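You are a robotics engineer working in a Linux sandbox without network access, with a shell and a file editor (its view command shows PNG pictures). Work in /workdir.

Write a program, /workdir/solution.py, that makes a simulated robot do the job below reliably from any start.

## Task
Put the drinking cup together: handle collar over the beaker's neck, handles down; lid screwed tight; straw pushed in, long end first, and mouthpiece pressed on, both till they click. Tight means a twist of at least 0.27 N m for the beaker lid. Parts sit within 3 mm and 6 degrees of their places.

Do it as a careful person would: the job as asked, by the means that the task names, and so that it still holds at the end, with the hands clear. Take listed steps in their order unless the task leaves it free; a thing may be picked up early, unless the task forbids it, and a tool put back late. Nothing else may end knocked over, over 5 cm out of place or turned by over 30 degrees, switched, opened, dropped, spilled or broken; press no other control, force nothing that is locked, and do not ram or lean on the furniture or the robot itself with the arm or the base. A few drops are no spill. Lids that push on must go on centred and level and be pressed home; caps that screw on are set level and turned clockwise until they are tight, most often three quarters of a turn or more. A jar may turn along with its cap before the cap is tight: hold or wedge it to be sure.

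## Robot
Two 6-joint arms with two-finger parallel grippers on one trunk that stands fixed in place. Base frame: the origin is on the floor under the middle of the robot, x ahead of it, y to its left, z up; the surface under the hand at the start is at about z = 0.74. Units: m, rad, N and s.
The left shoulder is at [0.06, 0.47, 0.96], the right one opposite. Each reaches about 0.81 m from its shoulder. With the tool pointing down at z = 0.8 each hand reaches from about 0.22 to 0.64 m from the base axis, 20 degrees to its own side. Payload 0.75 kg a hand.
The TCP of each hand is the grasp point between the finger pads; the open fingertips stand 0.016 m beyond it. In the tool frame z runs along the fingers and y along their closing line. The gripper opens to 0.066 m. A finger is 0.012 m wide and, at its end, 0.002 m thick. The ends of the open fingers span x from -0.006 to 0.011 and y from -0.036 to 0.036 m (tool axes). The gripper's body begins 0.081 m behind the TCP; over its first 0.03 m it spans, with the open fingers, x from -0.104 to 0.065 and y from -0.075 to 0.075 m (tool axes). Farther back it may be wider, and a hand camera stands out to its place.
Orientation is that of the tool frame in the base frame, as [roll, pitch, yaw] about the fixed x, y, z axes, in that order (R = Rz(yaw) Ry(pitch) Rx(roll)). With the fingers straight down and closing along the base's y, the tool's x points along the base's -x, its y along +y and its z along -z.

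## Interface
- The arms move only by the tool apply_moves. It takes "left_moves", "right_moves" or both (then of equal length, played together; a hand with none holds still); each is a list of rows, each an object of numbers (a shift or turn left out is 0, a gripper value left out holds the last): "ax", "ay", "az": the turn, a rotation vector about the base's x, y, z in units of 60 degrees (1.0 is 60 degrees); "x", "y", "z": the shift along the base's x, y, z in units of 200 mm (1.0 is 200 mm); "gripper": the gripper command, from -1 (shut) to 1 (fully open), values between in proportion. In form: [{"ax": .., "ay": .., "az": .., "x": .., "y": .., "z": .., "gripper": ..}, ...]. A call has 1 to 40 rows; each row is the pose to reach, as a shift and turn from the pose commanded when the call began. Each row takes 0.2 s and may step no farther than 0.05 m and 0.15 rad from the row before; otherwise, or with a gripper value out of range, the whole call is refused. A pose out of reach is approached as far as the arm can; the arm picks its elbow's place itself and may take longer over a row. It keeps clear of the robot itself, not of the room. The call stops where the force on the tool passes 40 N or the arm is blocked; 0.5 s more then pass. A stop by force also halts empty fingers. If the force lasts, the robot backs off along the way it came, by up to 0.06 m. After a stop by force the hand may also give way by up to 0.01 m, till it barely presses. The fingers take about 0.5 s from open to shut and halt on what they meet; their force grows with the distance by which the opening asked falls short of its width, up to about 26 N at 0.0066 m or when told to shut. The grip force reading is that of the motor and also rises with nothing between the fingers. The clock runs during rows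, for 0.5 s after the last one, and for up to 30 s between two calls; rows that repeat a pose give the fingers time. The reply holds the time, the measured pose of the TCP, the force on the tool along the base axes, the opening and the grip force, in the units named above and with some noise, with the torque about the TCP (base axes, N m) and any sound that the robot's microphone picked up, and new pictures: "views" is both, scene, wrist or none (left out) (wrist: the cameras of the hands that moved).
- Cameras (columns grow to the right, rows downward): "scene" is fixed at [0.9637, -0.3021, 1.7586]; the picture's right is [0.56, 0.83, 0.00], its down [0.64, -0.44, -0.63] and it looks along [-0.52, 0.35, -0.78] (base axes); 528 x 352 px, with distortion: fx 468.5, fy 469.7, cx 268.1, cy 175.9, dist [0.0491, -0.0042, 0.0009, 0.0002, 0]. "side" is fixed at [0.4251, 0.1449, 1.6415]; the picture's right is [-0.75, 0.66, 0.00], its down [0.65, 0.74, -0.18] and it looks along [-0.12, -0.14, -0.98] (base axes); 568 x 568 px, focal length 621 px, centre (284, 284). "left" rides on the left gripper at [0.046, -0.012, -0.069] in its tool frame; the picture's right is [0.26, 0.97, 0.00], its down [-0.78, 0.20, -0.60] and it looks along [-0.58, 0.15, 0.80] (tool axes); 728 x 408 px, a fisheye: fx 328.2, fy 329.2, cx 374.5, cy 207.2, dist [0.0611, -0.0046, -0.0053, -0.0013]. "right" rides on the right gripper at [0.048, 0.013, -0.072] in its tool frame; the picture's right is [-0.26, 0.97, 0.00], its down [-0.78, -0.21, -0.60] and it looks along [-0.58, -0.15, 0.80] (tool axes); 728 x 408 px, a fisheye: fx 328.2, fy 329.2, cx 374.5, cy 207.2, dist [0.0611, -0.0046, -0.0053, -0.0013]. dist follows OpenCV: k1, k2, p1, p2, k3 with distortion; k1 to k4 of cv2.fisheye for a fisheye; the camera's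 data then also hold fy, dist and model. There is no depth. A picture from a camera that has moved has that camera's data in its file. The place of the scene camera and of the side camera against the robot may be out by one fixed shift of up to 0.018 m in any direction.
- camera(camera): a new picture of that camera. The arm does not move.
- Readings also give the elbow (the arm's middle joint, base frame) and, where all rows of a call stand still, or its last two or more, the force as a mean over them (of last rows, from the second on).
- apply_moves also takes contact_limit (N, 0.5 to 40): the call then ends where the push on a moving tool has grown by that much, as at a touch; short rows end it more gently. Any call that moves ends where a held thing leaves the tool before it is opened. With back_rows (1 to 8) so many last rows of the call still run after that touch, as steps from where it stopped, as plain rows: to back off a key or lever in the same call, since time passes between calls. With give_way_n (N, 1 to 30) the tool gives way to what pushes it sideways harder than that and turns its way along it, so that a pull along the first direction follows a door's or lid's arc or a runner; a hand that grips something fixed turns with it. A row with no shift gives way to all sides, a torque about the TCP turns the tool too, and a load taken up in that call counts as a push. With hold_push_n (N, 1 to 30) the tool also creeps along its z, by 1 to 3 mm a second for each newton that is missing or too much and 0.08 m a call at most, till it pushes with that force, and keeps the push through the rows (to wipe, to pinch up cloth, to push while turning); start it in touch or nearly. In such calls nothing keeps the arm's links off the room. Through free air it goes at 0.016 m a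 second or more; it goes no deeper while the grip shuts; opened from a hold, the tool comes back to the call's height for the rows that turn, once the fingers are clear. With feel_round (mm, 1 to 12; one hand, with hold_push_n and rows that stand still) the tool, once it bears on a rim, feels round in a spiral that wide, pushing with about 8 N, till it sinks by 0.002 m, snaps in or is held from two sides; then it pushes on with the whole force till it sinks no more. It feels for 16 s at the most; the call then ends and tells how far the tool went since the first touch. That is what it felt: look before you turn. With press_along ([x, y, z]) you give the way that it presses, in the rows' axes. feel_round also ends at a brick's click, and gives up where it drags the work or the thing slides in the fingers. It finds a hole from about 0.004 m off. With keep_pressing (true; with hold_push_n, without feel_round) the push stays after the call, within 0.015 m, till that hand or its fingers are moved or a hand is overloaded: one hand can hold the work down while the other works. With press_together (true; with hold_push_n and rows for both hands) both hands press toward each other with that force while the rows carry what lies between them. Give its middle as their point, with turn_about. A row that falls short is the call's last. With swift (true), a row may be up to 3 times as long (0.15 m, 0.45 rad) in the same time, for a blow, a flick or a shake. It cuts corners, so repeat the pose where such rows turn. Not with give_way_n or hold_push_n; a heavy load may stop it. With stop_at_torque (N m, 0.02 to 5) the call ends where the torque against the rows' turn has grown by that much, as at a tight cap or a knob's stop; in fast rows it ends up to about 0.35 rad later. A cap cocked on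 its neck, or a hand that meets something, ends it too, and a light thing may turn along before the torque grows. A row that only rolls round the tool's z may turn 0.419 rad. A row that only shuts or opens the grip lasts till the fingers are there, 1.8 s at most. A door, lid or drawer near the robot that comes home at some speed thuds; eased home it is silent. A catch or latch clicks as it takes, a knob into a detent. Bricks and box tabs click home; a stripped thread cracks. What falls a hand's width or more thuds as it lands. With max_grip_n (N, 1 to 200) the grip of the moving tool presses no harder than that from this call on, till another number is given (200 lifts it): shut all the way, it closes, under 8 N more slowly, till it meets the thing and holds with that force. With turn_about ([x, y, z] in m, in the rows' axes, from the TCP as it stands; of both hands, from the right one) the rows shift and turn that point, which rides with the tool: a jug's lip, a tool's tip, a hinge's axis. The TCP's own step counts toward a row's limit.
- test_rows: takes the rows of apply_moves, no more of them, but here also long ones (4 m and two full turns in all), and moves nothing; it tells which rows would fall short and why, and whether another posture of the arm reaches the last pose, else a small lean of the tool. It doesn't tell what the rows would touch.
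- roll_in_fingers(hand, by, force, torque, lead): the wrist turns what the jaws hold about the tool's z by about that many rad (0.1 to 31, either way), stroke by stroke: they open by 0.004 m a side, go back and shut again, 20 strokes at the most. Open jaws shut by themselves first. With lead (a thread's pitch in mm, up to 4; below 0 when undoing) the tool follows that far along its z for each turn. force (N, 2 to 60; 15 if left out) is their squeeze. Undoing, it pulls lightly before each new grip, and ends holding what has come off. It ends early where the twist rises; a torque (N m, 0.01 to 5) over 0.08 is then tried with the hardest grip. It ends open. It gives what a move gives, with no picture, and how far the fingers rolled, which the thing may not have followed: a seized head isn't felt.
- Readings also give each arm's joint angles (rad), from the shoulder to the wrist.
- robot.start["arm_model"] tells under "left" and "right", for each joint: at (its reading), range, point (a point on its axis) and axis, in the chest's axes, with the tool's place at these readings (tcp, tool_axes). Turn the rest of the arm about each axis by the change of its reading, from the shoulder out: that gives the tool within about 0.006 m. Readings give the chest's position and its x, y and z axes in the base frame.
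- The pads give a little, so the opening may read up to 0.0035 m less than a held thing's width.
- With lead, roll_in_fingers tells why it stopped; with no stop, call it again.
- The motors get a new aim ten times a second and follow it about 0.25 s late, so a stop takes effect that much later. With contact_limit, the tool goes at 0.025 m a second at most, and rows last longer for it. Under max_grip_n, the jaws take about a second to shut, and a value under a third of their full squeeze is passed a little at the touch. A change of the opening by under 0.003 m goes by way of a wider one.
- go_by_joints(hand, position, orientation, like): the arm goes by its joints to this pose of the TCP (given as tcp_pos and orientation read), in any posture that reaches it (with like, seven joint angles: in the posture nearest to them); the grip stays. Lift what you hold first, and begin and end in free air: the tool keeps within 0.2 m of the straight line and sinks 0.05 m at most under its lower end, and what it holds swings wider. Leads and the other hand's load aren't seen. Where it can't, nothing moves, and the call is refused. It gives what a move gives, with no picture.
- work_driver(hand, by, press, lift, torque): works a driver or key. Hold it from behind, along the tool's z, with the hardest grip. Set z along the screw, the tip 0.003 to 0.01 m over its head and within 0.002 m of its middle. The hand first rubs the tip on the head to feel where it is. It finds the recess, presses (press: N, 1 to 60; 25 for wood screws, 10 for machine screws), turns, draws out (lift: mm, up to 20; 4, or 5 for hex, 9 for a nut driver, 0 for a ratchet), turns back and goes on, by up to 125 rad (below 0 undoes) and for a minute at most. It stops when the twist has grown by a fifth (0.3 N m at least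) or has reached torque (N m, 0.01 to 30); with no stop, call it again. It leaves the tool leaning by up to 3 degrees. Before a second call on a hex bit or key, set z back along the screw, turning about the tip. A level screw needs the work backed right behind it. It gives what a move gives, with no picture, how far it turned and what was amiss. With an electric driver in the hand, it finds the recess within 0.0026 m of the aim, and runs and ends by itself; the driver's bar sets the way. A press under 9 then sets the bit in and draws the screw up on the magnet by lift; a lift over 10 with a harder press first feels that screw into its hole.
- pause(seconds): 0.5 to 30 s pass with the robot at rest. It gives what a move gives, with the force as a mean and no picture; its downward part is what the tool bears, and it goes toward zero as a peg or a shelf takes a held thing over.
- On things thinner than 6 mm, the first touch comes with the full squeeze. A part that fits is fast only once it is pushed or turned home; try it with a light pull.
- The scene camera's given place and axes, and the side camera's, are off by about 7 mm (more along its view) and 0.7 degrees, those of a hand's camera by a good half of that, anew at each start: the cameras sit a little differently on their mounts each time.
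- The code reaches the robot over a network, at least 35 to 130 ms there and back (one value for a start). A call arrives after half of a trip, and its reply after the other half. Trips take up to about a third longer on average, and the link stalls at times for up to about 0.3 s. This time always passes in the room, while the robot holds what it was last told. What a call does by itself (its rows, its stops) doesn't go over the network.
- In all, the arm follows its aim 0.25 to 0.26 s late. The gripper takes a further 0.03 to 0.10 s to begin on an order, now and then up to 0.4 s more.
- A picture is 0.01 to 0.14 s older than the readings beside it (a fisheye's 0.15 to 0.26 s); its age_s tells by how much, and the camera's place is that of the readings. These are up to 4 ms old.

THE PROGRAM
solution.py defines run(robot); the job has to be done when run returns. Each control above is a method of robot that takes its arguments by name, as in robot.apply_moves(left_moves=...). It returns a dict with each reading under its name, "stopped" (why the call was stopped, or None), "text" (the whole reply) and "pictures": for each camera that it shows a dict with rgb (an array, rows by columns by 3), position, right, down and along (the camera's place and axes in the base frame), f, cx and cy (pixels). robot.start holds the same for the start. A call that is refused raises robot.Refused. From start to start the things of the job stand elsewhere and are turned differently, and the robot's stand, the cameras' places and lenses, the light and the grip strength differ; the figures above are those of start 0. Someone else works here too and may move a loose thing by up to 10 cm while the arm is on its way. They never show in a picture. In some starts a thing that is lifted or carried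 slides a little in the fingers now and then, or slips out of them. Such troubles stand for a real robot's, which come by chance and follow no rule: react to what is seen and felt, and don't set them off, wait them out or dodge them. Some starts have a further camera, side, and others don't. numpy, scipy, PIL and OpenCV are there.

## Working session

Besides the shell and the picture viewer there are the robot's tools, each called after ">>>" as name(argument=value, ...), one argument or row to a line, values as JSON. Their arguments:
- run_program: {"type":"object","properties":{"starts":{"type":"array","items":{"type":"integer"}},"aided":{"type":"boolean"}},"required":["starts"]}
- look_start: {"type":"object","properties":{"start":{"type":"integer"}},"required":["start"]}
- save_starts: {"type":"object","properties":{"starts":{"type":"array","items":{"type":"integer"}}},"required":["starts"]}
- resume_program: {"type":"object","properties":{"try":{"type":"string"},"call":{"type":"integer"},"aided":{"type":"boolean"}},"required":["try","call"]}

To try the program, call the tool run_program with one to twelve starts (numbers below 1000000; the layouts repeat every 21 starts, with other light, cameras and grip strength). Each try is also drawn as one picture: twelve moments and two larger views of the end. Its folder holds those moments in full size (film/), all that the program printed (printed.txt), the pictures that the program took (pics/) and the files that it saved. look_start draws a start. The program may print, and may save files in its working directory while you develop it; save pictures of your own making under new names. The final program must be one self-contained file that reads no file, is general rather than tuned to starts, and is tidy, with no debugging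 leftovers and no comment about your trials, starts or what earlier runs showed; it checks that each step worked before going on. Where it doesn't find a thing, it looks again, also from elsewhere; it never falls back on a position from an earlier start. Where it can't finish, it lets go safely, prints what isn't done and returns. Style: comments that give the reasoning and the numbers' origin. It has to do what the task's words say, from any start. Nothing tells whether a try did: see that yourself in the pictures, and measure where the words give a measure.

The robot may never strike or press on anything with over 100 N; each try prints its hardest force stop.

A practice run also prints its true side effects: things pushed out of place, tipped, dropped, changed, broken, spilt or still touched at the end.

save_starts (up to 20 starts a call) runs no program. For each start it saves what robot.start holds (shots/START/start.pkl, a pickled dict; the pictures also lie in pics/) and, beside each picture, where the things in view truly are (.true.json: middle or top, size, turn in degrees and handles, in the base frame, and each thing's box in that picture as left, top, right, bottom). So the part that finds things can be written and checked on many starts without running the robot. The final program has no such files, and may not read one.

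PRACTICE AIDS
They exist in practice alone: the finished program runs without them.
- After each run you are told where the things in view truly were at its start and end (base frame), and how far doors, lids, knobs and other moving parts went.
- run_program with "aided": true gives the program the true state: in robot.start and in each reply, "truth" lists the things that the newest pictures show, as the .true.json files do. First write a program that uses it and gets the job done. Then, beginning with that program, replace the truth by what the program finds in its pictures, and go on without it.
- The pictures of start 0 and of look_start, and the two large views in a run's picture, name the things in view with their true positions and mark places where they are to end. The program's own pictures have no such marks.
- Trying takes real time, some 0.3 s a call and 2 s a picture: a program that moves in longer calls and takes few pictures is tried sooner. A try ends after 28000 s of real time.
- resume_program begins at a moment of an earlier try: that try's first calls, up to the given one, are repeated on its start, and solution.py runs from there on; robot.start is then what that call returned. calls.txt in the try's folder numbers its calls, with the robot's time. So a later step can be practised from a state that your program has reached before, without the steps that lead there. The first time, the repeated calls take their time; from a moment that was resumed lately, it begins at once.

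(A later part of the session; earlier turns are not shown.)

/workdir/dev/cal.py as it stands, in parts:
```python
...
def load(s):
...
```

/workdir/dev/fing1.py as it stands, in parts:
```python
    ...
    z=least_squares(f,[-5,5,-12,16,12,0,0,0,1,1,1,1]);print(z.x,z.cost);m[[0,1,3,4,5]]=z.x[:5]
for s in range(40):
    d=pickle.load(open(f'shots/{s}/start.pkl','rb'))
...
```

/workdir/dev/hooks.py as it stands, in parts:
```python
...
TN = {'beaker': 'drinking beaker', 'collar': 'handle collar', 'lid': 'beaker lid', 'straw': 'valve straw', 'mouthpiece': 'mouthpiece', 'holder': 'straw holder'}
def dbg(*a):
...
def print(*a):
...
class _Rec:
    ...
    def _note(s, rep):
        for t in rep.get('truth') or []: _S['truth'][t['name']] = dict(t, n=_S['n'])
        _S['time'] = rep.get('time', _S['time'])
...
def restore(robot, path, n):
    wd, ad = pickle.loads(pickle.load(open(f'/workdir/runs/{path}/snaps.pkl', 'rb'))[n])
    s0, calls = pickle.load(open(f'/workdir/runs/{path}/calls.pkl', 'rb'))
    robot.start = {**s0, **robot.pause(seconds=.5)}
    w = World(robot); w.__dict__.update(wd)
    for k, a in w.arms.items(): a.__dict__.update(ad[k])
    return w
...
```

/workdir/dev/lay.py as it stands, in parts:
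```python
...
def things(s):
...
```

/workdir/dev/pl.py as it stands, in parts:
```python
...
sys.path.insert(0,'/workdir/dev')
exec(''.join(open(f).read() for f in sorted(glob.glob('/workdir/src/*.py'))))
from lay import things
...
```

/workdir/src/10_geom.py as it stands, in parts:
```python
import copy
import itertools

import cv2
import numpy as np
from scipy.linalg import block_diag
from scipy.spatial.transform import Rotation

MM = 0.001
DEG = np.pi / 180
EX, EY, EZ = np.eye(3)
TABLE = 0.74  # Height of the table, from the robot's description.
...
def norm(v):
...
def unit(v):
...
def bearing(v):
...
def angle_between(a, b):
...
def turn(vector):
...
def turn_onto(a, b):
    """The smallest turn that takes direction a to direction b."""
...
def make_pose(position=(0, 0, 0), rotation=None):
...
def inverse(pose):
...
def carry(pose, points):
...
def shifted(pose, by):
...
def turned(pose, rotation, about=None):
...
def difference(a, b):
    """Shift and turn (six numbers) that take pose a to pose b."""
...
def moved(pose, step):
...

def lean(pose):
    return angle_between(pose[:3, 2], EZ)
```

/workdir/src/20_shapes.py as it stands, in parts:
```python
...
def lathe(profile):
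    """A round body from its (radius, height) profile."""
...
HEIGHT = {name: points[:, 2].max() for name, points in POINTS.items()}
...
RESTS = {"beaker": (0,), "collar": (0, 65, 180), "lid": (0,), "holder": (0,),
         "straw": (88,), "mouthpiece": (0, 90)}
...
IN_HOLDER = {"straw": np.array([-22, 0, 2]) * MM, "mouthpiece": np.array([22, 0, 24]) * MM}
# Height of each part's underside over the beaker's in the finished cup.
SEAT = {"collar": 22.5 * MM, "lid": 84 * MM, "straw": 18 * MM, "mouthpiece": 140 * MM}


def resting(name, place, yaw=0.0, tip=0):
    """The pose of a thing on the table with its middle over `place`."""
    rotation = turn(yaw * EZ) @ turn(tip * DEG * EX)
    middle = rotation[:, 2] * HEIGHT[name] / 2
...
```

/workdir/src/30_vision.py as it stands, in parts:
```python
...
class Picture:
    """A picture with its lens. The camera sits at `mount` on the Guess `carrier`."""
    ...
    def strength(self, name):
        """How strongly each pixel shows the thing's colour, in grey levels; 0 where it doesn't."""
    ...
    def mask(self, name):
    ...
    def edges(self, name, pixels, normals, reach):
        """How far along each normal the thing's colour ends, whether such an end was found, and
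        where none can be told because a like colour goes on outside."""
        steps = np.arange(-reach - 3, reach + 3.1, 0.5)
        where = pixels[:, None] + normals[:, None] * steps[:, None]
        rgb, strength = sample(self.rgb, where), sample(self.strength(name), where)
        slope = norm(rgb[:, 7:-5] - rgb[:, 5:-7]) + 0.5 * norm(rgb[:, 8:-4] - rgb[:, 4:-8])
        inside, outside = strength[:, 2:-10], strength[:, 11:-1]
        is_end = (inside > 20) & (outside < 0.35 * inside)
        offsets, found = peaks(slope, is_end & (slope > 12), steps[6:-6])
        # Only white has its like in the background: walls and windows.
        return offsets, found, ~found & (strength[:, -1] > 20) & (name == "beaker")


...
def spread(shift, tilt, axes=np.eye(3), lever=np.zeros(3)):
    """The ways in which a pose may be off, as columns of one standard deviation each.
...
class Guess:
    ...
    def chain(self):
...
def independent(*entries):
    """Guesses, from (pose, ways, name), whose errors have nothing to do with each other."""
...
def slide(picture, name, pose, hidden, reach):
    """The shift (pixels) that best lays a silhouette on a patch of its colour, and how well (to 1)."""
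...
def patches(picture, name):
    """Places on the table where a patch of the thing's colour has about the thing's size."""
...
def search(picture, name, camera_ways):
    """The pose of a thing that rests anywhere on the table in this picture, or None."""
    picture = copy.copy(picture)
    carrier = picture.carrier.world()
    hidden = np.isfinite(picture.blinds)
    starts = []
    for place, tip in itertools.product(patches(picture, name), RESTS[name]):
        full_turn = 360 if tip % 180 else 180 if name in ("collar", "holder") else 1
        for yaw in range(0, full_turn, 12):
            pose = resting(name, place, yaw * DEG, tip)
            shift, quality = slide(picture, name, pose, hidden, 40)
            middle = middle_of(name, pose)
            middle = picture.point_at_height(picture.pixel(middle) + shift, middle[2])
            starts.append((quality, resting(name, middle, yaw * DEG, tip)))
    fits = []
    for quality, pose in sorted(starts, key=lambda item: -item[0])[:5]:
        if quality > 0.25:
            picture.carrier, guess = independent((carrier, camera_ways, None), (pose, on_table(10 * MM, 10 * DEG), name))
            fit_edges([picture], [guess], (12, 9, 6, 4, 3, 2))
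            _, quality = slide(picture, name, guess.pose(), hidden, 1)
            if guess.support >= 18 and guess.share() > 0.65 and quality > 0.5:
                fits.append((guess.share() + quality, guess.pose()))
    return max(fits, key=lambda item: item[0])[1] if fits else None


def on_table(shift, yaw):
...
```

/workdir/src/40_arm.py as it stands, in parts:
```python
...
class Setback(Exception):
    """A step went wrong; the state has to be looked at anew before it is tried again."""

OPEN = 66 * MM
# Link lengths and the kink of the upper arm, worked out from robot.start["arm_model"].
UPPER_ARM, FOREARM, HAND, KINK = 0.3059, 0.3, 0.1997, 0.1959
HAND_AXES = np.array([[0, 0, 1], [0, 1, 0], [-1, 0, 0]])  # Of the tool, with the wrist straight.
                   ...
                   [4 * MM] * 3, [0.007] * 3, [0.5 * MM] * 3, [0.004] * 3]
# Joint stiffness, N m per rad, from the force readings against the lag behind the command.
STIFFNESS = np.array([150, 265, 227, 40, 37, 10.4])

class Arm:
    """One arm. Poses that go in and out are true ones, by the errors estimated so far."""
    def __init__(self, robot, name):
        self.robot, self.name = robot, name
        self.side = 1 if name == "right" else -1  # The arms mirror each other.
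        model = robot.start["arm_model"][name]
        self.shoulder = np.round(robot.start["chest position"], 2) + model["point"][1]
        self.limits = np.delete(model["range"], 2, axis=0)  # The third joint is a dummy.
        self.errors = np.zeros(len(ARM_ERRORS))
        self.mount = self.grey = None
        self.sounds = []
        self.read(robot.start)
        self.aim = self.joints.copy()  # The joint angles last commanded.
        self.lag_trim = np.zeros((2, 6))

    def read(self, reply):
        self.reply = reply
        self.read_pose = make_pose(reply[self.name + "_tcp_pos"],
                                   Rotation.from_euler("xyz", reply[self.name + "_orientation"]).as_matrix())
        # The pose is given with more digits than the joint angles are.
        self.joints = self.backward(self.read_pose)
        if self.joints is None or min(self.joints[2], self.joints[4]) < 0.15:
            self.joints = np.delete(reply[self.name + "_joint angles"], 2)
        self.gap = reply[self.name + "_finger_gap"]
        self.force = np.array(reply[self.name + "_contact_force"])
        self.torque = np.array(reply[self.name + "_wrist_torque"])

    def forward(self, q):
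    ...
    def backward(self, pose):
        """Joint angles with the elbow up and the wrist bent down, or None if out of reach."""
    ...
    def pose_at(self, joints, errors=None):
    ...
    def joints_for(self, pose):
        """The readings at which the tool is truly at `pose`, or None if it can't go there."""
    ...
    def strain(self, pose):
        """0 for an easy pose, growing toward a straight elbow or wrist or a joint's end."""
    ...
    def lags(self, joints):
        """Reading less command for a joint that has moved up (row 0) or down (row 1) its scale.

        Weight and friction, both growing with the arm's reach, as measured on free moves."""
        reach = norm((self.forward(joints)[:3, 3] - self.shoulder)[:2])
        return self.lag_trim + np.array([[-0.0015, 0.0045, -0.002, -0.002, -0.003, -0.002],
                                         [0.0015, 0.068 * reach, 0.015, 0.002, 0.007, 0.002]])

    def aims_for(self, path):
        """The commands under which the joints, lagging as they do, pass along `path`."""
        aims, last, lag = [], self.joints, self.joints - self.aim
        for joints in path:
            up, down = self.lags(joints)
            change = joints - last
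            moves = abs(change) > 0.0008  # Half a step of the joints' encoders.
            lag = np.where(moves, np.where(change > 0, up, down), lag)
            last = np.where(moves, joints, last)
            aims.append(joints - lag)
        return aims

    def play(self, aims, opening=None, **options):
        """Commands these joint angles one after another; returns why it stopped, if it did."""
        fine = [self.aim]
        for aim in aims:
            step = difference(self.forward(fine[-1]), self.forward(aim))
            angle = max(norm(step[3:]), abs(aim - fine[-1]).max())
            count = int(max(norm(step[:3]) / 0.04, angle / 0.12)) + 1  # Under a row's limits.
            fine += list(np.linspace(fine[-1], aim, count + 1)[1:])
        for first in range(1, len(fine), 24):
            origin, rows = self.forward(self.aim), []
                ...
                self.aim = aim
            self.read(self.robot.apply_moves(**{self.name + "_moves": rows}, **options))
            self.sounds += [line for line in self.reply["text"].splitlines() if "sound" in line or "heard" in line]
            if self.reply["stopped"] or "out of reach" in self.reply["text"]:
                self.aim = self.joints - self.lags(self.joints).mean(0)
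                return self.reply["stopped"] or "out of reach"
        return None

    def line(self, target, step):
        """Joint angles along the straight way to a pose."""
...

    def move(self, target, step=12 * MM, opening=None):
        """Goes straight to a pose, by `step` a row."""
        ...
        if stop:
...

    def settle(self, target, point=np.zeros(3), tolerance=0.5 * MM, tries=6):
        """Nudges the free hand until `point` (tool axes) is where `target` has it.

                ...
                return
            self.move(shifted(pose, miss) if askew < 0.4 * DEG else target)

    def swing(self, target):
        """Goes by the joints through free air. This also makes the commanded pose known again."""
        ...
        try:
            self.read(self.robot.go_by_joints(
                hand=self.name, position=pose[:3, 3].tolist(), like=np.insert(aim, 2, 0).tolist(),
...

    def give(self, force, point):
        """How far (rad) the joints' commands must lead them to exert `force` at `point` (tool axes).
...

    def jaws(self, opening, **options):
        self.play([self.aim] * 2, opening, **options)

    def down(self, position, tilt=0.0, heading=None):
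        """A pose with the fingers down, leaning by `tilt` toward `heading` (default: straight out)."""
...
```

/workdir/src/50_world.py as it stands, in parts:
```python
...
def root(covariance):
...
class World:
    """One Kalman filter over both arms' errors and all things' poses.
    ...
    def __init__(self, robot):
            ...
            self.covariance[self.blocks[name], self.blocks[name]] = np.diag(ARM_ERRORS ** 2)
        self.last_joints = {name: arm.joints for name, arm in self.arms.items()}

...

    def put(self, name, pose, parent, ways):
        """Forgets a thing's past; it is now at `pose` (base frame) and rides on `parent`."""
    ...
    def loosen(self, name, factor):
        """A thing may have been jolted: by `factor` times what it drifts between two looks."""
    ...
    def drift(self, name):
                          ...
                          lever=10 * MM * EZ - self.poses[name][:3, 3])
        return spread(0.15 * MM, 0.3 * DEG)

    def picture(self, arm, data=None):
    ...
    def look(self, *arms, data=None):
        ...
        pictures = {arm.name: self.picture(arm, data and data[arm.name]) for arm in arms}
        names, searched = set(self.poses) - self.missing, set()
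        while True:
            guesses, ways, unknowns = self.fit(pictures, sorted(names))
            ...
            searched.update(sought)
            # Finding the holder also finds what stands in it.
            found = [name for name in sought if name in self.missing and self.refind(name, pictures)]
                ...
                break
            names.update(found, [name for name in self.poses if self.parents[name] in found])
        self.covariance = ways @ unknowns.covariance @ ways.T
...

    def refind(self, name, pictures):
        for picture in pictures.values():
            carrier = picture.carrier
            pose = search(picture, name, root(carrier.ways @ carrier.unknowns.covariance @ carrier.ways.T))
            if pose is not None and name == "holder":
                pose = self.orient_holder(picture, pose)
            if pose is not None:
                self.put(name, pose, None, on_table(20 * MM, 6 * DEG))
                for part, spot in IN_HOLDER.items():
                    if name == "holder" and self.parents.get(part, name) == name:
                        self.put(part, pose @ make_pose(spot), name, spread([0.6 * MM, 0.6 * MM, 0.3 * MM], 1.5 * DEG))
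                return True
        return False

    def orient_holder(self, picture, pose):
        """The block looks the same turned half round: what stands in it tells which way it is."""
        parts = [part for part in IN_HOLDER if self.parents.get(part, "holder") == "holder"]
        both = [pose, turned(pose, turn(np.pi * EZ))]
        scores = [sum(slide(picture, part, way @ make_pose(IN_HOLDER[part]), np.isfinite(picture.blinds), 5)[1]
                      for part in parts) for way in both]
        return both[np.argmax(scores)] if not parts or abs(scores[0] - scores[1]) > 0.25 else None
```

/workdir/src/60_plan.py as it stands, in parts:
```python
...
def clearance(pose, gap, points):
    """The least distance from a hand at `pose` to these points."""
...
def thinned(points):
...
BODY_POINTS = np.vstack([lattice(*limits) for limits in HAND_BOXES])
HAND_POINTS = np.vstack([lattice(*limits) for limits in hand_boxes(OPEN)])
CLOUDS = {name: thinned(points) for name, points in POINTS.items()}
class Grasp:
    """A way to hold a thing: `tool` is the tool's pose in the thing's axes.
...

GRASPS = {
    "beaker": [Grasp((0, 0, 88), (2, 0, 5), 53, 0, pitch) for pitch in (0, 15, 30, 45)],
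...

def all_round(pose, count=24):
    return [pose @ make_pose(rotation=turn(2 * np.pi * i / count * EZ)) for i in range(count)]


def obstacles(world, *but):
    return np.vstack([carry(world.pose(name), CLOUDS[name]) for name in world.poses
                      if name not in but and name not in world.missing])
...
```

View /tmp/m.png

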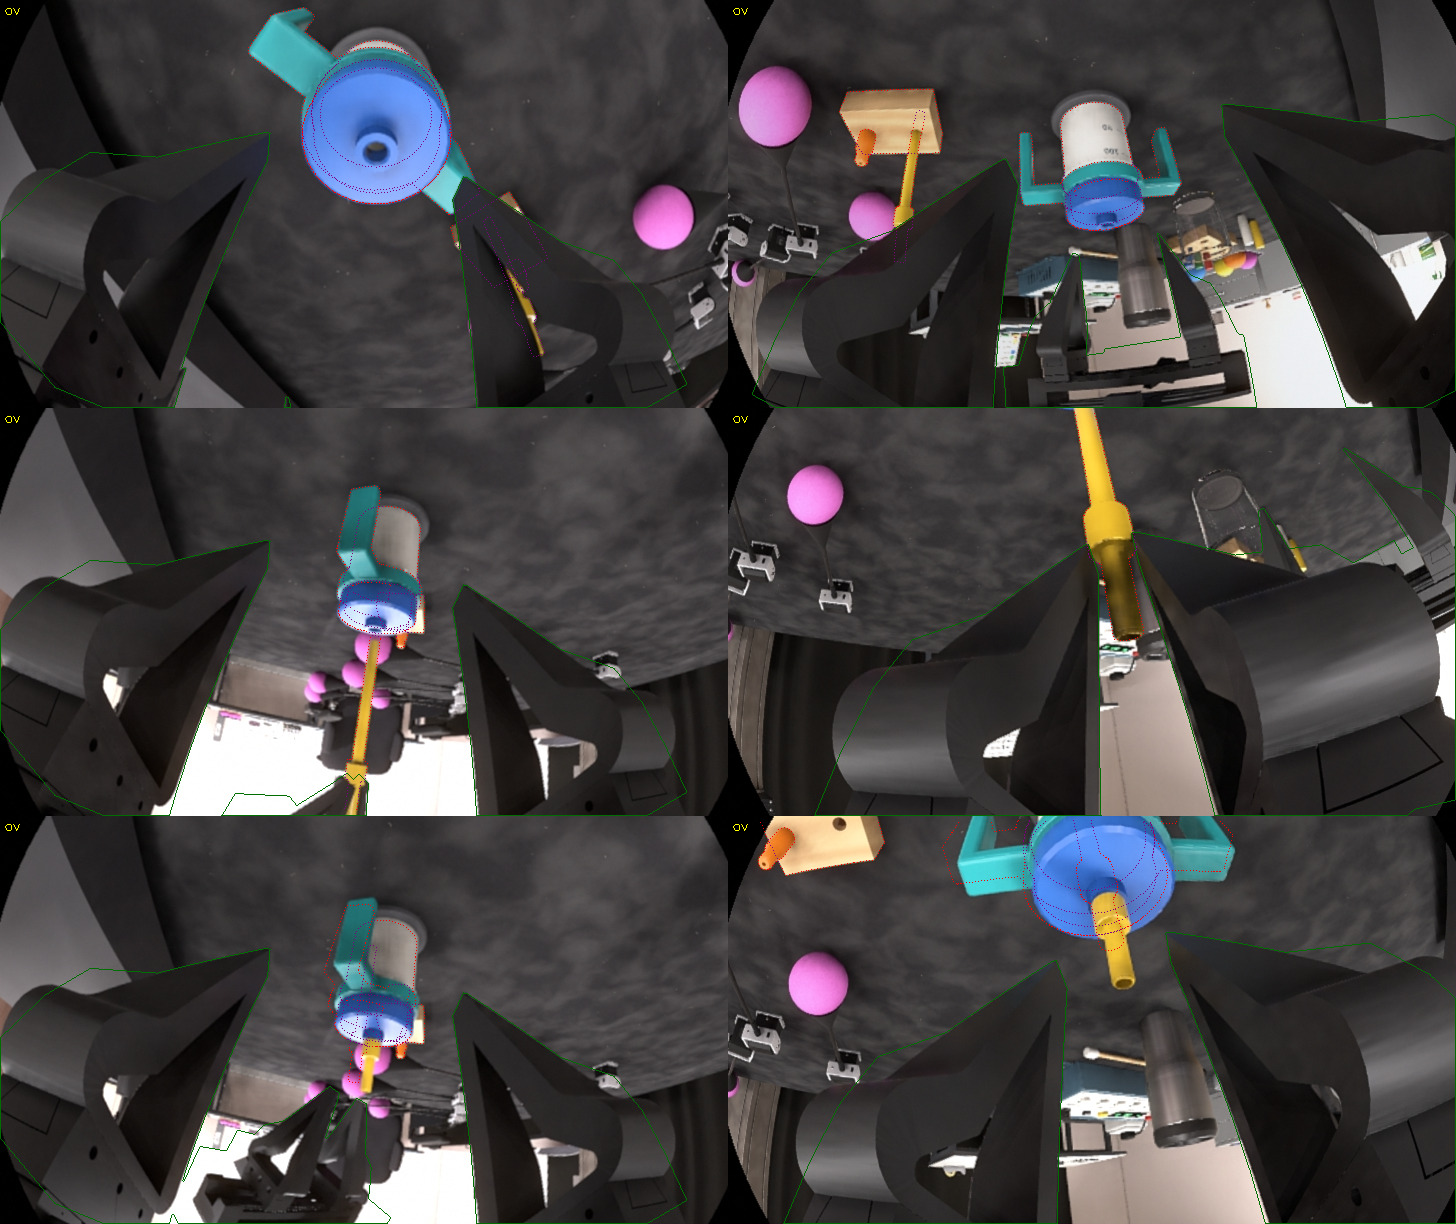

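```bash
cd /workdir && cat > dev/stiff.py <<'E'
import sys,pickle,glob,time,types
exec(''.join(open(f).read() for f in sorted(glob.glob('/workdir/src/*.py'))))
np.set_printoptions(precision=3,suppress=True,linewidth=200)
D=[]
for f in sys.argv[1:]:
  s,c=pickle.load(open(f+'/calls.pkl','rb'))
  if 'arm_model' not in s: continue
  for h in('left','right'):
    a=Arm(types.SimpleNamespace(start=s),h); cmd=None
    for k,kw,r in c:
        if k=='camera' or isinstance(r,str): continue
        q0=a.joints; a.read(r); a0=None if cmd is None else a.backward(cmd)
        if k=='go_by_joints' and kw['hand']==h: cmd=make_pose(kw['position'],Rotation.from_euler('xyz',kw['orientation']).as_matrix())
        elif h+'_moves' in kw and cmd is not None:
            m=kw[h+'_moves'][-1]; cmd=moved(cmd,np.array([m[x] for x in("x","y","z","ax","ay","az")])*np.repeat([.2,60*DEG],3))
        else: continue
        if r['stopped']: cmd=None; continue
        q=a.joints
        J=np.array([difference(a.forward(q),a.forward(q+d))/1e-5 for d in 1e-5*np.eye(6)])
        if a0 is not None and a.backward(cmd) is not None: D.append((q0,q,a0,a.backward(cmd),J[:,:3]@a.force,J[:,3:]@a.torque,np.r_[a.force,k=='go_by_joints',len(kw.get(h+'_moves',[])),0]))
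q0,q1,a0,a1,tf,tt,F=np.moveaxis(np.array(D),1,0); lag=q1-a1
free=F[:,2]<7
for j in range(6):
    A=np.c_[tf[:,j],tt[:,j],np.ones(len(D)),np.cos(q1[:,1]+KINK-np.pi/2),np.cos(q1[:,1]+q1[:,2]-np.pi/2),np.cos(q1[:,1]+q1[:,2]+q1[:,4]-np.pi/2)]
    for m in (free,free|True):
        p=np.linalg.lstsq(A[m],lag[m,j],rcond=1e-6)[0]; print(j,'K',1/p[:2],'g',p[2:]*1e3,'res',round((A[m]@p-lag[m,j]).std()*1e3,1))
im=np.full((700,1200,3),255,np.uint8)
for j in range(6):
    ox,oy=j%3*400+200,j//3*350+175; k=[10,3,4,6,5,6][j]
    for t in range(-60,61,10):
        if abs(t*k)<170: cv2.line(im,(ox+t*k,oy-165),(ox+t*k,oy+165),(220,)*3 if t else (0,0,0)); cv2.line(im,(ox-190,oy+t*k),(ox+190,oy+t*k),(220,)*3 if t else (0,0,0))
    for i in np.flatnonzero(free&(F[:,3]==0)):
        x,y=(a1-q0)[i,j]*1e3*k,(q1-q0)[i,j]*1e3*k; d=(a1-a0)[i,1]
        if abs(x)<195 and abs(y)<170: cv2.circle(im,(int(ox+x),int(oy-y)),2,(0,150,0) if F[i,4]>2 else (0,0,255) if d>.02 else (255,0,0) if d<-.02 else (0,0,0),-1)
cv2.imwrite('/tmp/m.png',im)
E
python3 dev/stiff.py runs/006_start0 runs/007_start0 runs/008_start0 runs/011_start0 runs/012_start0 2>&1 | grep -v Warn
```

```text
0 K [ 563.828 -119.504] g [-6.135 -1.992  8.08  -0.588] res 2.2
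0 K [90.997 56.29 ] g [-5.697 -0.353  6.153  0.712] res 3.8
1 K [135.458  30.562] g [-39.776   6.14   58.808  -9.417] res 11.9
1 K [249.442 111.803] g [-34.322   6.383  53.374  -7.384] res 10.8
2 K [313.701 201.223] g [-10.584   1.115  19.199  -0.599] res 4.9
2 K [305.378 109.388] g [-12.494   0.486  20.992   0.895] res 4.8
3 K [714.064  74.527] g [ 6.313  1.039 -7.882  0.061] res 3.0
3 K [85.235 79.484] g [  7.96    1.158 -10.532   2.69 ] res 3.2
4 K [-1161.945   121.159] g [ 8.119 -0.086 -8.538  4.732] res 4.5
4 K [1165.697   64.55 ] g [-1.474 -4.612  5.536 -0.876] res 5.5
5 K [-6.330e+12  1.451e+02] g [-12.064  -1.341  13.685   0.323] res 3.9
5 K [3.772e+11 8.564e+00] g [-14.427  -1.895  18.891  -5.992] res 5.7
```

View /tmp/m.png

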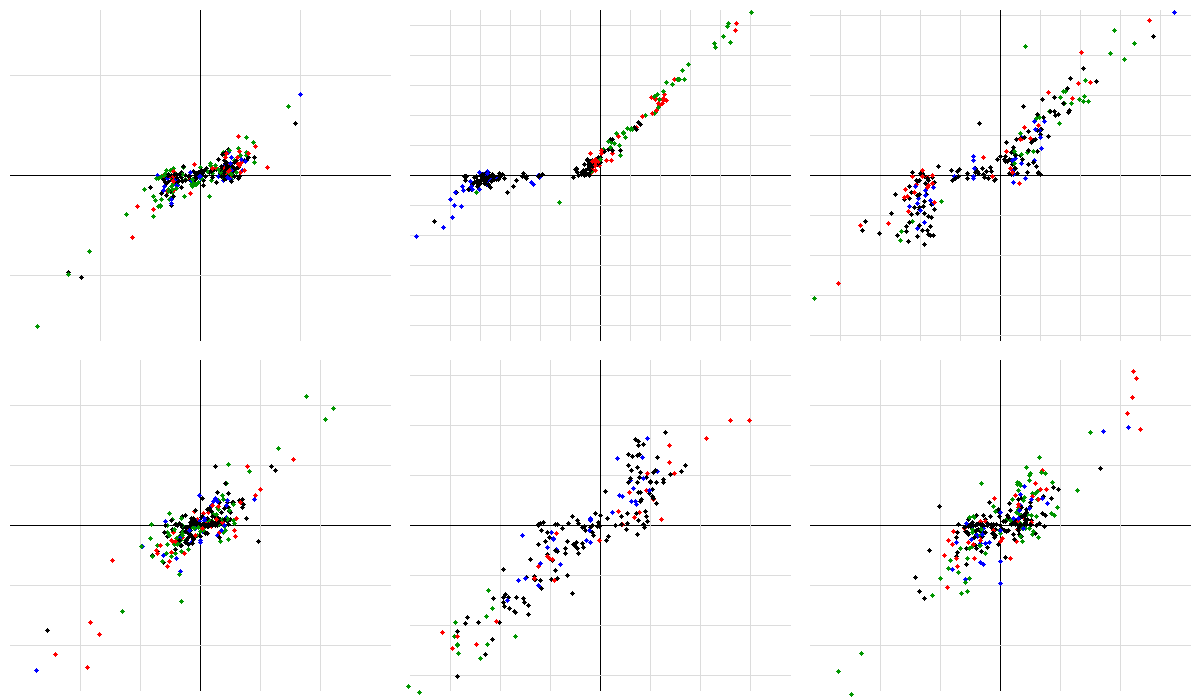

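```bash
cd /workdir && python3 - <<'E'
p='src/40_arm.py'; s=open(p).read()
s=s.replace('''# Joint stiffness, N m per rad, from the force readings against the lag behind the command.
STIFFNESS = np.array([150, 265, 227, 40, 37, 10.4])''','''# Rough joint stiffness, N m per rad, from the force readings against the lag behind the command.
STIFFNESS = np.array([100, 260, 240, 80, 70, 9])''')
s=s.replace("        self.sounds = []\n","        self.heard = \"\"\n").replace("        self.lag_trim = np.zeros((2, 6))\n","")
s=s.replace('''        self.reply = reply
''','''        self.reply = reply
        self.heard += "".join(line for line in reply["text"].splitlines() if line.startswith("heard"))
''')
s=s.replace('''            self.sounds += [line for line in self.reply["text"].splitlines() if "sound" in line or "heard" in line]
''','')
s=s.replace('''        return self.lag_trim + np.array([[-0.0015, 0.0045, -0.002, -0.002, -0.003, -0.002],
                                         [0.0015, 0.068 * reach, 0.015, 0.002, 0.007, 0.002]])''','''        return np.array([[-0.002, 0.0055, 0, -0.002, -0.002, -0.002],
                         [0.002, 0.07 * reach, 0.013, 0.002, 0.005, 0.002]])''')
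s=s.replace('''        aims, last, lag = [], self.joints, self.joints - self.aim
''','''        up, down = self.lags(self.joints)
        aims, last, lag = [], self.joints, np.clip(self.joints - self.aim, up - 0.003, down + 0.003)
''')
a=s.index('    def line(self'); b=s.index('    def settle(self')
s=s[:a]+'''    def move(self, target, step=20 * MM):
        """Goes straight toward a pose, by `step` a row. Returns how far above it the hand ends."""
        start = self.pose()
        way = difference(start, target)
        count = int(max(norm(way[:3]), norm(way[3:]) * 0.12) / step) + 1
        path = [self.joints_for(moved(start, way * (i + 1) / count)) for i in range(count)]
        if path[-1] is None:
            raise Setback(f"the {self.name} hand can't reach that far")
        aims = self.aims_for([joints for joints in path if joints is not None])
        # A joint that reverses overshoots if its command jumps across the friction in one row.
        self.play([(self.aim + aims[0]) / 2] + aims)
        return self.pose()[2, 3] - target[2, 3]

'''+s[b:]
s=s.replace('''            self.move(shifted(pose, miss) if askew < 0.4 * DEG else target)
''','''            if self.move(shifted(pose, miss) if askew < 0.4 * DEG else target, 8 * MM) > BLOCKED + 2 * MM:
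                raise Setback(f"something is in the way of the {self.name} hand")
''')
s=s.replace('''"""Commands these joint angles one after another; returns why it stopped, if it did."""''','''"""Commands these joint angles one after another."""''')
s=s.replace('''            if self.reply["stopped"] or "out of reach" in self.reply["text"]:
                self.aim = self.joints - self.lags(self.joints).mean(0)
                return self.reply["stopped"] or "out of reach"
        return None
''','''            self.check_stop()

    def check_stop(self):
        if self.reply["stopped"] or "out of reach" in self.reply["text"]:
            self.aim = self.slack()
            raise Setback(f"the {self.name} hand fell short: {self.reply['stopped'] or 'out of reach'}")

    def slack(self):
        """The command under which the arm stays where it is and presses on nothing."""
        return self.joints - self.lags(self.joints).mean(0)
''')
a=s.index('    def swing(self'); b=s.index('    def give(self')
s=s[:a]+'''    def swing(self, target=None):
        """Goes by the joints through free air, or with no target stays. Either makes the commanded
        pose known again, which it isn't after a stop."""
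        joints = self.joints if target is None else self.joints_for(target)
        if joints is None:
            raise Setback(f"the {self.name} hand can't reach that far")
        aim = self.slack() if target is None else self.aims_for([joints])[0]
        pose = self.forward(aim)
        try:
            self.read(self.robot.go_by_joints(
                hand=self.name, position=pose[:3, 3].tolist(), like=np.insert(aim, 2, 0).tolist(),
                orientation=Rotation.from_matrix(pose[:3, :3]).as_euler("xyz").tolist()))
        except self.robot.Refused as refusal:
            raise Setback(f"the {self.name} hand can't go there: {refusal}") from None
        self.aim = aim
        self.check_stop()

'''+s[b:]
a=s.index('    def give(self'); b=s.index('    def jaws(self')
s=s[:a]+'''    def pressing(self, force):
        """The command under which the fingertips press straight down on what they rest on.

        Each joint is led by just the torque that it has to give. A command that merely lay
        deeper would push sideways almost as hard as down, and tip the cup."""
        tips = 8 * MM * EZ
        here = carry(self.pose(), tips)[2]
        levers = np.array([carry(self.pose_at(self.joints + step), tips)[2] - here for step in 1e-5 * np.eye(6)]) / 1e-5
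        return self.joints - self.lags(self.joints)[0] * [0, 1, 1, 0, 0, 0] - force * levers / STIFFNESS

'''+s[b:]
s=s.replace('''    def jaws(self, opening, **options):
        self.play([self.aim] * 2, opening, **options)''','''    def jaws(self, opening):
        self.play([self.aim] * 2, opening)''').replace("opening=None, **options)","opening=None)").replace(": rows}, **options))",": rows}))")
s=s.rstrip('\n')+'''

    def raised(self, pose, height):
        """The pose lifted to at least this height, leaning outward as far as the reach demands."""
        if pose[2, 3] >= height:
            return pose
        pose = shifted(pose, (height - pose[2, 3]) * EZ)
        axis = unit(np.cross(pose[:3, 3] - self.shoulder, EZ))
        leans = [turned(pose, turn(axis * angle * DEG)) for angle in range(0, 50, 5)]
        return leans[np.argmin([self.strain(leaning) + i / 6 for i, leaning in enumerate(leans)])]


'''
s=s.replace('''OPEN = 66 * MM
''','''OPEN = 66 * MM
BLOCKED = 3.5 * MM  # A hand that is free ends less than this above where it was sent.
''')
open(p,'w').write(s)

p='src/30_vision.py'; s=open(p).read()
s=s.replace('''        # Only white has its like in the background: walls and windows.
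        return offsets, found, ~found & (strength[:, -1] > 20) & (name == "beaker")''','''        # White has its like in walls and windows; the other colours fade under glare.
        doubt = strength[:, -1] > 20 if name == "beaker" else rgb[:, :5].min(2).mean(1) > 150
        return offsets, found, ~found & doubt''').replace("where none can be told because a like colour goes on outside.","where none can be told.")
s=s.replace('''    hidden = np.isfinite(picture.blinds)
    starts = []''','''    if name == "beaker":  # The parts that are on it already hide some of it.
        picture.blinds = np.where(picture.mask("collar") | picture.mask("lid"), np.float32(0), picture.blinds)
    hidden = np.isfinite(picture.blinds)
    starts = []''')
open(p,'w').write(s)
p='src/10_geom.py'; s=open(p).read()
s=s.replace("from scipy.spatial.transform","from scipy.spatial import KDTree\nfrom scipy.spatial.transform")
s=s.replace('''def lean(pose):''','''def all_round(pose, count=24):
    """The pose turned about its own z in even steps."""
    return [pose @ make_pose(rotation=turn(2 * np.pi * i / count * EZ)) for i in range(count)]


def lean(pose):''')
open(p,'w').write(s)

p='src/50_world.py'; s=open(p).read()
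s=s.replace('''        return spread(0.15 * MM, 0.3 * DEG)
''','''        return spread(0.15 * MM, [0.3 * DEG, 0.3 * DEG, 1.5 * DEG])
''')
s=s.replace('''        names, searched = set(self.poses) - self.missing, set()
''','''        names, searched = set(self.poses), set()
''')
a=s.index('    def refind(self'); b=s.index('    def orient_holder')
s=s[:a]+'''    def refind(self, name, pictures):
        """Makes a new guess at a missing thing: turned where it was, or else anywhere on the table."""
        parent = self.parents.get(name)
        if parent in self.arms:
            hand = self.pose(parent)
            turns = [turned(self.pose(name), turn(hand[:3, 1] * angle * DEG), carry(hand, 10 * MM * EZ))
                     for angle in range(-60, 61, 5)]
        else:
            turns = all_round(self.pose(name), 60)[:30] if (name, parent) == ("collar", "beaker") else []
        scores = [max(slide(picture, name, pose, np.isfinite(picture.blinds) | picture.mask("lid"), 30)[1]
                      for picture in pictures.values()) for pose in turns]
        if turns and max(scores) > 0.45:
            self.put(name, turns[np.argmax(scores)], parent, 8 * self.drift(name))
            return True
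        for picture in pictures.values():
            carrier = picture.carrier
            pose = search(picture, name, root(carrier.ways @ carrier.unknowns.covariance @ carrier.ways.T))
            if pose is not None and name == "holder":
                pose = self.orient_holder(picture, pose)
            if pose is not None:
                self.put(name, pose, None, on_table(20 * MM, 6 * DEG))
                for part, spot in IN_HOLDER.items():
                    if name == "holder" and self.parents.get(part, name) == name:
                        self.put(part, pose @ make_pose(spot), name, spread([0.6 * MM, 0.6 * MM, 0.3 * MM], 1.5 * DEG))
                self.missing -= set(self.riders(name))
                return True
        return False

'''+s[b:]
s=s.replace("names.update(found, [name for name in self.poses if self.parents[name] in found])","names.update(found, *map(self.riders, found))")
s=s.replace("# Finding the holder also finds what stands in it.","# Finding a thing also finds what rides on it.")
s=s.replace('''    def put(self''','''    def riders(self, name):
        return [rider for rider, parent in self.parents.items() if parent == name]

    def put(self''')
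s=s.replace('''        self.last_joints = {name: arm.joints''','''        self.clutter = np.empty((0, 3))  # Points on things that have no part in the job.
        self.last_joints = {name: arm.joints''')
open(p,'w').write(s)

p='src/20_shapes.py'; s=open(p).read()
s=s.replace('''SEAT = {"collar": 22.5 * MM, "lid": 84 * MM, "straw": 18 * MM, "mouthpiece": 140 * MM}
''','''SEAT = {"collar": 22.5 * MM, "lid": 84 * MM, "straw": 18 * MM, "mouthpiece": 140 * MM}
# The same height where the part, coming down, first meets the cup ...
ENTRY = {"collar": 49 * MM, "lid": 98.4 * MM, "straw": 110.4 * MM, "mouthpiece": 149.7 * MM}
# ... and the middle of the end that meets it, in the part's own axes.
MOUTH = {name: EZ * (49.4 * MM if name == "collar" else 0) for name in SEAT}
''')
open(p,'w').write(s)

p='src/60_plan.py'; s=open(p).read()
a=s.index('GRASPS = {')
s=s[:a]+'''# The collar's ring is wider than the jaws open, so it is held across a handle. Where the handles
# lie awkwardly for that, one finger goes into the ring and the other behind a handle.
GRASPS = {
    "beaker": [Grasp((0, 0, 93), (2, 0, 10), 53, 0, pitch) for pitch in range(0, 61, 15)],
    "collar": [Grasp((-49, 0, 56), (2, 0, 6), 22, yaw, pitch, yaw / 180)
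               for yaw in (0, 180) for pitch in range(-45, 46, 15)]
    + [Grasp((-46.7, 0, 56), (2, 0, 8), 39, yaw, pitch, final=False)
       for yaw in (90, -90) for pitch in range(-45, 61, 15)],
    "lid": [Grasp((0, 0, 11), (1, 0, 8), 61.8, 0, pitch) for pitch in range(0, 61, 15)],
    "straw": [Grasp((0, 0, 119), (2.5, 0, 8), 8, 0, pitch, abs(pitch) / 60) for pitch in range(-60, 91, 10)],
    "mouthpiece": [Grasp((0, 0, 10), (2.5, 0, 10), 14.8, 0, pitch) for pitch in range(-60, 91, 10)],
}
# For screwing, the lid's axis is the wrist's, and the fingertips stay 6 mm clear of the collar.
SCREWING = Grasp((0, 0, 13), (0, 0, 8.5), 61.8, 0, 0)
LIFT = 45 * MM  # Takes the fingers off any part, and the straw out of the holder.

Plan = namedtuple("Plan", "cost arm grasp start goal", defaults=(np.inf, None, None, None, None))


def obstacles(world, *but):
    """Points on all that stands about, except the named things."""
    far = [[0, 0, 0]]  # So that there always is one.
    return np.vstack([far, world.clutter] + [
        carry(world.pose(name), CLOUDS[name]) for name, parent in world.parents.items()
        if name not in but and name not in world.missing and parent not in world.arms])


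def tool_for(pose, grasp):
    """The tool's pose on a thing, raised a little if a fingertip would dig into the table."""
    tool = pose @ grasp.tool
    tips = carry(tool, np.array([[-2.3, 0, 15.3], [7.9, 0, 15.3]]) * MM)
    return shifted(tool, max(TABLE + 1 * MM - tips[:, 2].min(), 0) * EZ)


def easiest(arm, grasp, poses, rise, points):
    """Of these poses of a thing, the one in which the arm best holds it and lifts it by `rise`."""
    poses = [pose for pose in poses if abs(pose[2, :3] @ grasp.tool[:3, 1]) < 0.3]  # Jaws about level.
    tools = [tool_for(pose, grasp) for pose in poses]
    strains = [max(arm.strain(tool), arm.strain(shifted(tool, rise * EZ))) + 10 * abs(tool[2, 1])
               + 0.1 * angle_between(tool[:3, 1], np.cross(EZ, tool[:3, 3] - arm.shoulder)) for tool in tools]
    best = np.inf, None
    for i in np.argsort(strains):
        if strains[i] >= best[0]:
            break
        room = min(clearance(tools[i], grasp.opening, points),
                   clearance(shifted(tools[i], rise * EZ), grasp.opening, points),
                   carry(tools[i], BODY_POINTS)[:, 2].min() - TABLE)
        cost = strains[i] + max(2.5 - room / (10 * MM), 0) ** 2
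        if room > 3 * MM and cost < best[0]:
            best = cost, poses[i]
    return best


def plan(world, name, pose, goals=None, arms=None, grasps=None):
    """The cheapest way to take a thing from `pose` (None: it is in the hand) to its seat on the
    cup, or to one of the `goals` on the table."""
    fitting = goals is None
    if fitting:
        goals = all_round(shifted(world.pose("beaker"), SEAT[name] * EZ))
    rise = max(ENTRY[name] - SEAT[name] + 20 * MM, LIFT) if fitting else LIFT
    here = obstacles(world, name, world.parents[name], *world.riders(name), *world.riders("beaker"))
    there = obstacles(world, name, *world.riders(name), *(["beaker"] + world.riders("beaker")) * fitting)
    tree = KDTree(there)
    goals = [goal for goal in goals if tree.query(carry(goal, CLOUDS[name]))[0].min() > 12 * MM]
    best = Plan()
    for arm, grasp in itertools.product(arms or world.arms.values(), grasps or GRASPS[name]):
        if grasp.cost < best.cost and (grasp.final or not fitting):
            taking, start = (0, None) if pose is None else easiest(
                arm, grasp, all_round(pose, 2 if name == "collar" else 24), LIFT, here)
            if grasp.cost + taking < best.cost:
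                leaving, goal = easiest(arm, grasp, goals, rise, there)
                if grasp.cost + taking + leaving < best.cost:
                    best = Plan(grasp.cost + taking + leaving, arm, grasp, start, goal)
    return best


def screwing_strain(arm, place):
    return arm.strain(arm.down([place[0], place[1], TABLE + ENTRY["lid"] + 10 * MM + LIFT]))


def elbow_room(world, name, place):
    """How far from `place` the table is free of other things. Tall ones count as nearer, since
    the hand reaches out over its load."""
    points = obstacles(world, name, *world.riders(name))
    return (norm(points[:, :2] - place[:2]) - 55 * MM * (points[:, 2] > TABLE + 0.14)).min()


def free_spots(world, name):
    """Places on the table with room for a thing, those first that suit both arms best."""
    spots = np.array(list(itertools.product(np.arange(0.26, 0.47, 0.02), np.arange(-0.2, 0.21, 0.02))))
    costs = []
    for spot in spots:
        reaches = [norm(spot - arm.shoulder[:2]) for arm in world.arms.values()]
        costs.append(min(screwing_strain(arm, spot) for arm in world.arms.values())
                     + 10 * max(max(reaches) - 0.57, 0) + 2 * norm(spot - world.place(name)[:2])
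                     + (max(0.1 - elbow_room(world, name, spot), 0) / 0.02) ** 2)
    return spots[np.argsort(costs)]


def plan_stopover(world, name, pose, **limits):
    """The cheapest way to set a thing down so that it can be fitted from there."""
    best = Plan()
    spots = free_spots(world, name)
    spots = [spots[0]] + [spot for spot in spots if norm(spot - spots[0]) > 0.1][:1]
    for spot, tip in itertools.product(spots, RESTS[name]):
        for yaw in range(0, 360 if tip else 180 if name == "collar" else 1, 30):
            stop = resting(name, spot, yaw * DEG, tip)
            first = plan(world, name, pose, all_round(stop, 2 if name == "collar" else 24), **limits)
            if first.cost < best.cost:
                cost = first.cost + plan(world, name, stop).cost
                best = first._replace(cost=cost) if cost < best.cost else best
    return best


'''
open(p,'w').write(s)
p='src/10_geom.py'; s=open(p).read()
s=s.replace("import itertools\n","import itertools\nfrom collections import namedtuple\n"); open(p,'w').write(s)
E
cat > src/65_hands.py <<'E'
# ---------------------------------------------------------------------------------------------
# Moving about, looking and handling
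# ---------------------------------------------------------------------------------------------

# Places (x, distance to the hand's own side) that, looked at in turn, cover the work area.
SURVEY = ((0.42, 0.05), (0.55, 0.0), (0.5, 0.28), (0.3, 0.2))


class Hands:
    """What both hands do whatever the part."""

    def __init__(self, robot):
        self.robot = robot
        self.world = World(robot)
        self.arms = list(self.world.arms.values())
        self.grasp = None  # Of the thing that is in a hand.

    def other(self, arm):
        return self.arms[1 - self.arms.index(arm)]

    def way(self, arm, target, points):
        """The lowest poses over the hand and over its target between which it swings clear."""
        tree = KDTree(points)
        load = np.vstack([[15 * MM * EZ]] + [carry(inverse(arm.pose()) @ self.world.pose(part), CLOUDS[part])
                                             for name in self.world.riders(arm.name)
                                             for part in [name] + self.world.riders(name)])

        def room(pose):
            return min(clearance(pose, arm.gap, points), tree.query(carry(pose, load))[0].min(),
                       carry(pose, np.vstack([load, BODY_POINTS]))[:, 2].min() - TABLE)

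        for height in np.arange(min(arm.pose()[2, 3], target[2, 3]), TABLE + 0.38, 0.02):
            ends = [arm.raised(pose, height) for pose in (arm.pose(), target)]
            joints = [arm.joints if height <= arm.pose()[2, 3] else arm.joints_for(ends[0]), arm.joints_for(ends[1])]
            if all(q is not None for q in joints):
                # The arm sags by a centimetre on its way, and things are known to about another.
                if all(room(arm.pose_at(q)) > 25 * MM for q in np.linspace(*joints, 16)):
                    return ends
        return None

    def travel(self, arm, target, may_ask=True):
        """Goes up, across and down to a pose; the other hand makes way if it has to."""
        other = self.other(arm)
        other_hand = carry(other.pose(), HAND_POINTS)
        ends = self.way(arm, target, obstacles(self.world))
        if ends is None:
            raise Setback(f"the {arm.name} hand finds no clear way")
        joints = [arm.joints] + [arm.joints_for(pose) for pose in (*ends, target)]
        joints = [q for q in joints if q is not None]
        poses = [arm.pose_at(q) for pair in zip(joints, joints[1:]) for q in np.linspace(*pair, 8)]
        poses += [shifted(pose, -0.1 * EZ) for pose in poses]  # Where its load hangs, or it goes next.
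        if may_ask and min(clearance(pose, OPEN, other_hand) for pose in poses) < 35 * MM:
            self.park(other)
        if ends[0][2, 3] > arm.pose()[2, 3] + 3 * MM:
            arm.move(ends[0])
        arm.swing(ends[1])
        if ends[1] is not target:
            arm.move(target)

    def park(self, arm):
        self.travel(arm, arm.down([0.3, -0.3 * arm.side, TABLE + 0.28], 10 * DEG), may_ask=False)

    def watch(self, arm, point, avoid=(), distance=0.2, tilt=30):
        """Aims a hand's camera at a point, if it can from about that distance and with that lean
        (degrees), and clear of the poses `avoid` that the other hand is going to take."""
        points = np.vstack([obstacles(self.world)] + [carry(pose, HAND_POINTS) for pose in avoid])
        views = []
        for farther, leaning, aside in itertools.product(np.arange(0, 0.22, 0.03), (-15, 0, 15, 30), (0, -25, 25)):
            pose = arm.down(point, leaning * DEG, bearing(point - arm.shoulder) + aside * DEG)
            pose = shifted(pose, point - carry(pose @ arm.mount, (distance + farther) * EZ))
            views.append((arm.strain(pose) + farther / 0.1 + abs(aside) / 100 + abs(leaning - tilt) / 40, pose))
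        for cost, pose in sorted(views, key=lambda view: view[0]):
            hand = carry(pose, HAND_POINTS)
            # The robot's trunk and base plate end at about x = 0.17.
            clear_of_robot = (hand[:, 0] > 0.19 - 0.5 * np.maximum(abs(hand[:, 1]) - 0.1, 0)).all()
            if cost < 12 and clear_of_robot and hand[:, 2].min() > TABLE + 0.11 and clearance(pose, OPEN, points) > 0.04:
                self.travel(arm, pose, may_ask=not len(avoid))
                return True
        return False

    def view(self, arm, place):
        """Looks down on a place on the table, and on what lies around it."""
        if self.watch(arm, np.array([place[0], place[1], TABLE + 0.08]), distance=0.32, tilt=0):
            return self.world.look(arm)[0][arm.name]
        return None

    def calibrate(self, arm):
        """Finds where the hand's camera truly sits, and the colour that grey has in its pictures."""
        first = self.robot.start["pictures"][arm.name]
        axes = Rotation.from_matrix(np.c_[first["right"], first["down"], first["along"]]).as_matrix()
        given = inverse(arm.read_pose) @ make_pose(first["position"], axes)
        shots, gaps = [first], [arm.gap]
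        for place in ([0.27, -0.12 * arm.side, TABLE + 0.29], [0.3, -0.25 * arm.side, TABLE + 0.29]):
            arm.swing(arm.down(place, 0, 0.3 * arm.side))
            for opening in (8 * MM, 35 * MM, OPEN):
                arm.jaws(opening)
                shots.append(self.robot.camera(camera=arm.name)["pictures"][arm.name])
                gaps.append(arm.gap)
            arm.grey = np.median(shots[-1]["rgb"][:200, 150:550].reshape(-1, 3), 0)  # Mostly table.
            arm.mount, share = find_mount([Picture(shot, None, given, arm.grey) for shot in shots], gaps)
            if share > 0.55:  # Otherwise the fingers stood out too little: try another background.
                break
        self.world.look(arm, data={arm.name: shots[-1]})

    def hints(self, name):
        """Places where the fixed cameras show a patch of the thing's colour."""
        for camera in [camera for camera in ("side", "scene") if camera in self.robot.start["pictures"]]:
            data = self.robot.camera(camera=camera)["pictures"][camera]
            pose = make_pose(data["position"], np.c_[data["right"], data["down"], data["along"]])
            grey = np.median(data["rgb"].reshape(-1, 3), 0)
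            yield from patches(Picture(data, *independent((pose, spread(0, 0), None)), np.eye(4), grey), name)[:2]

    def find(self, name):
        """Looks for a missing thing: where it last was, where the fixed cameras suggest, then all over."""
        last = [self.world.place(name)] if name in self.world.poses else []
        everywhere = [(x, y * side) for x, y in SURVEY for side in (1, -1)]
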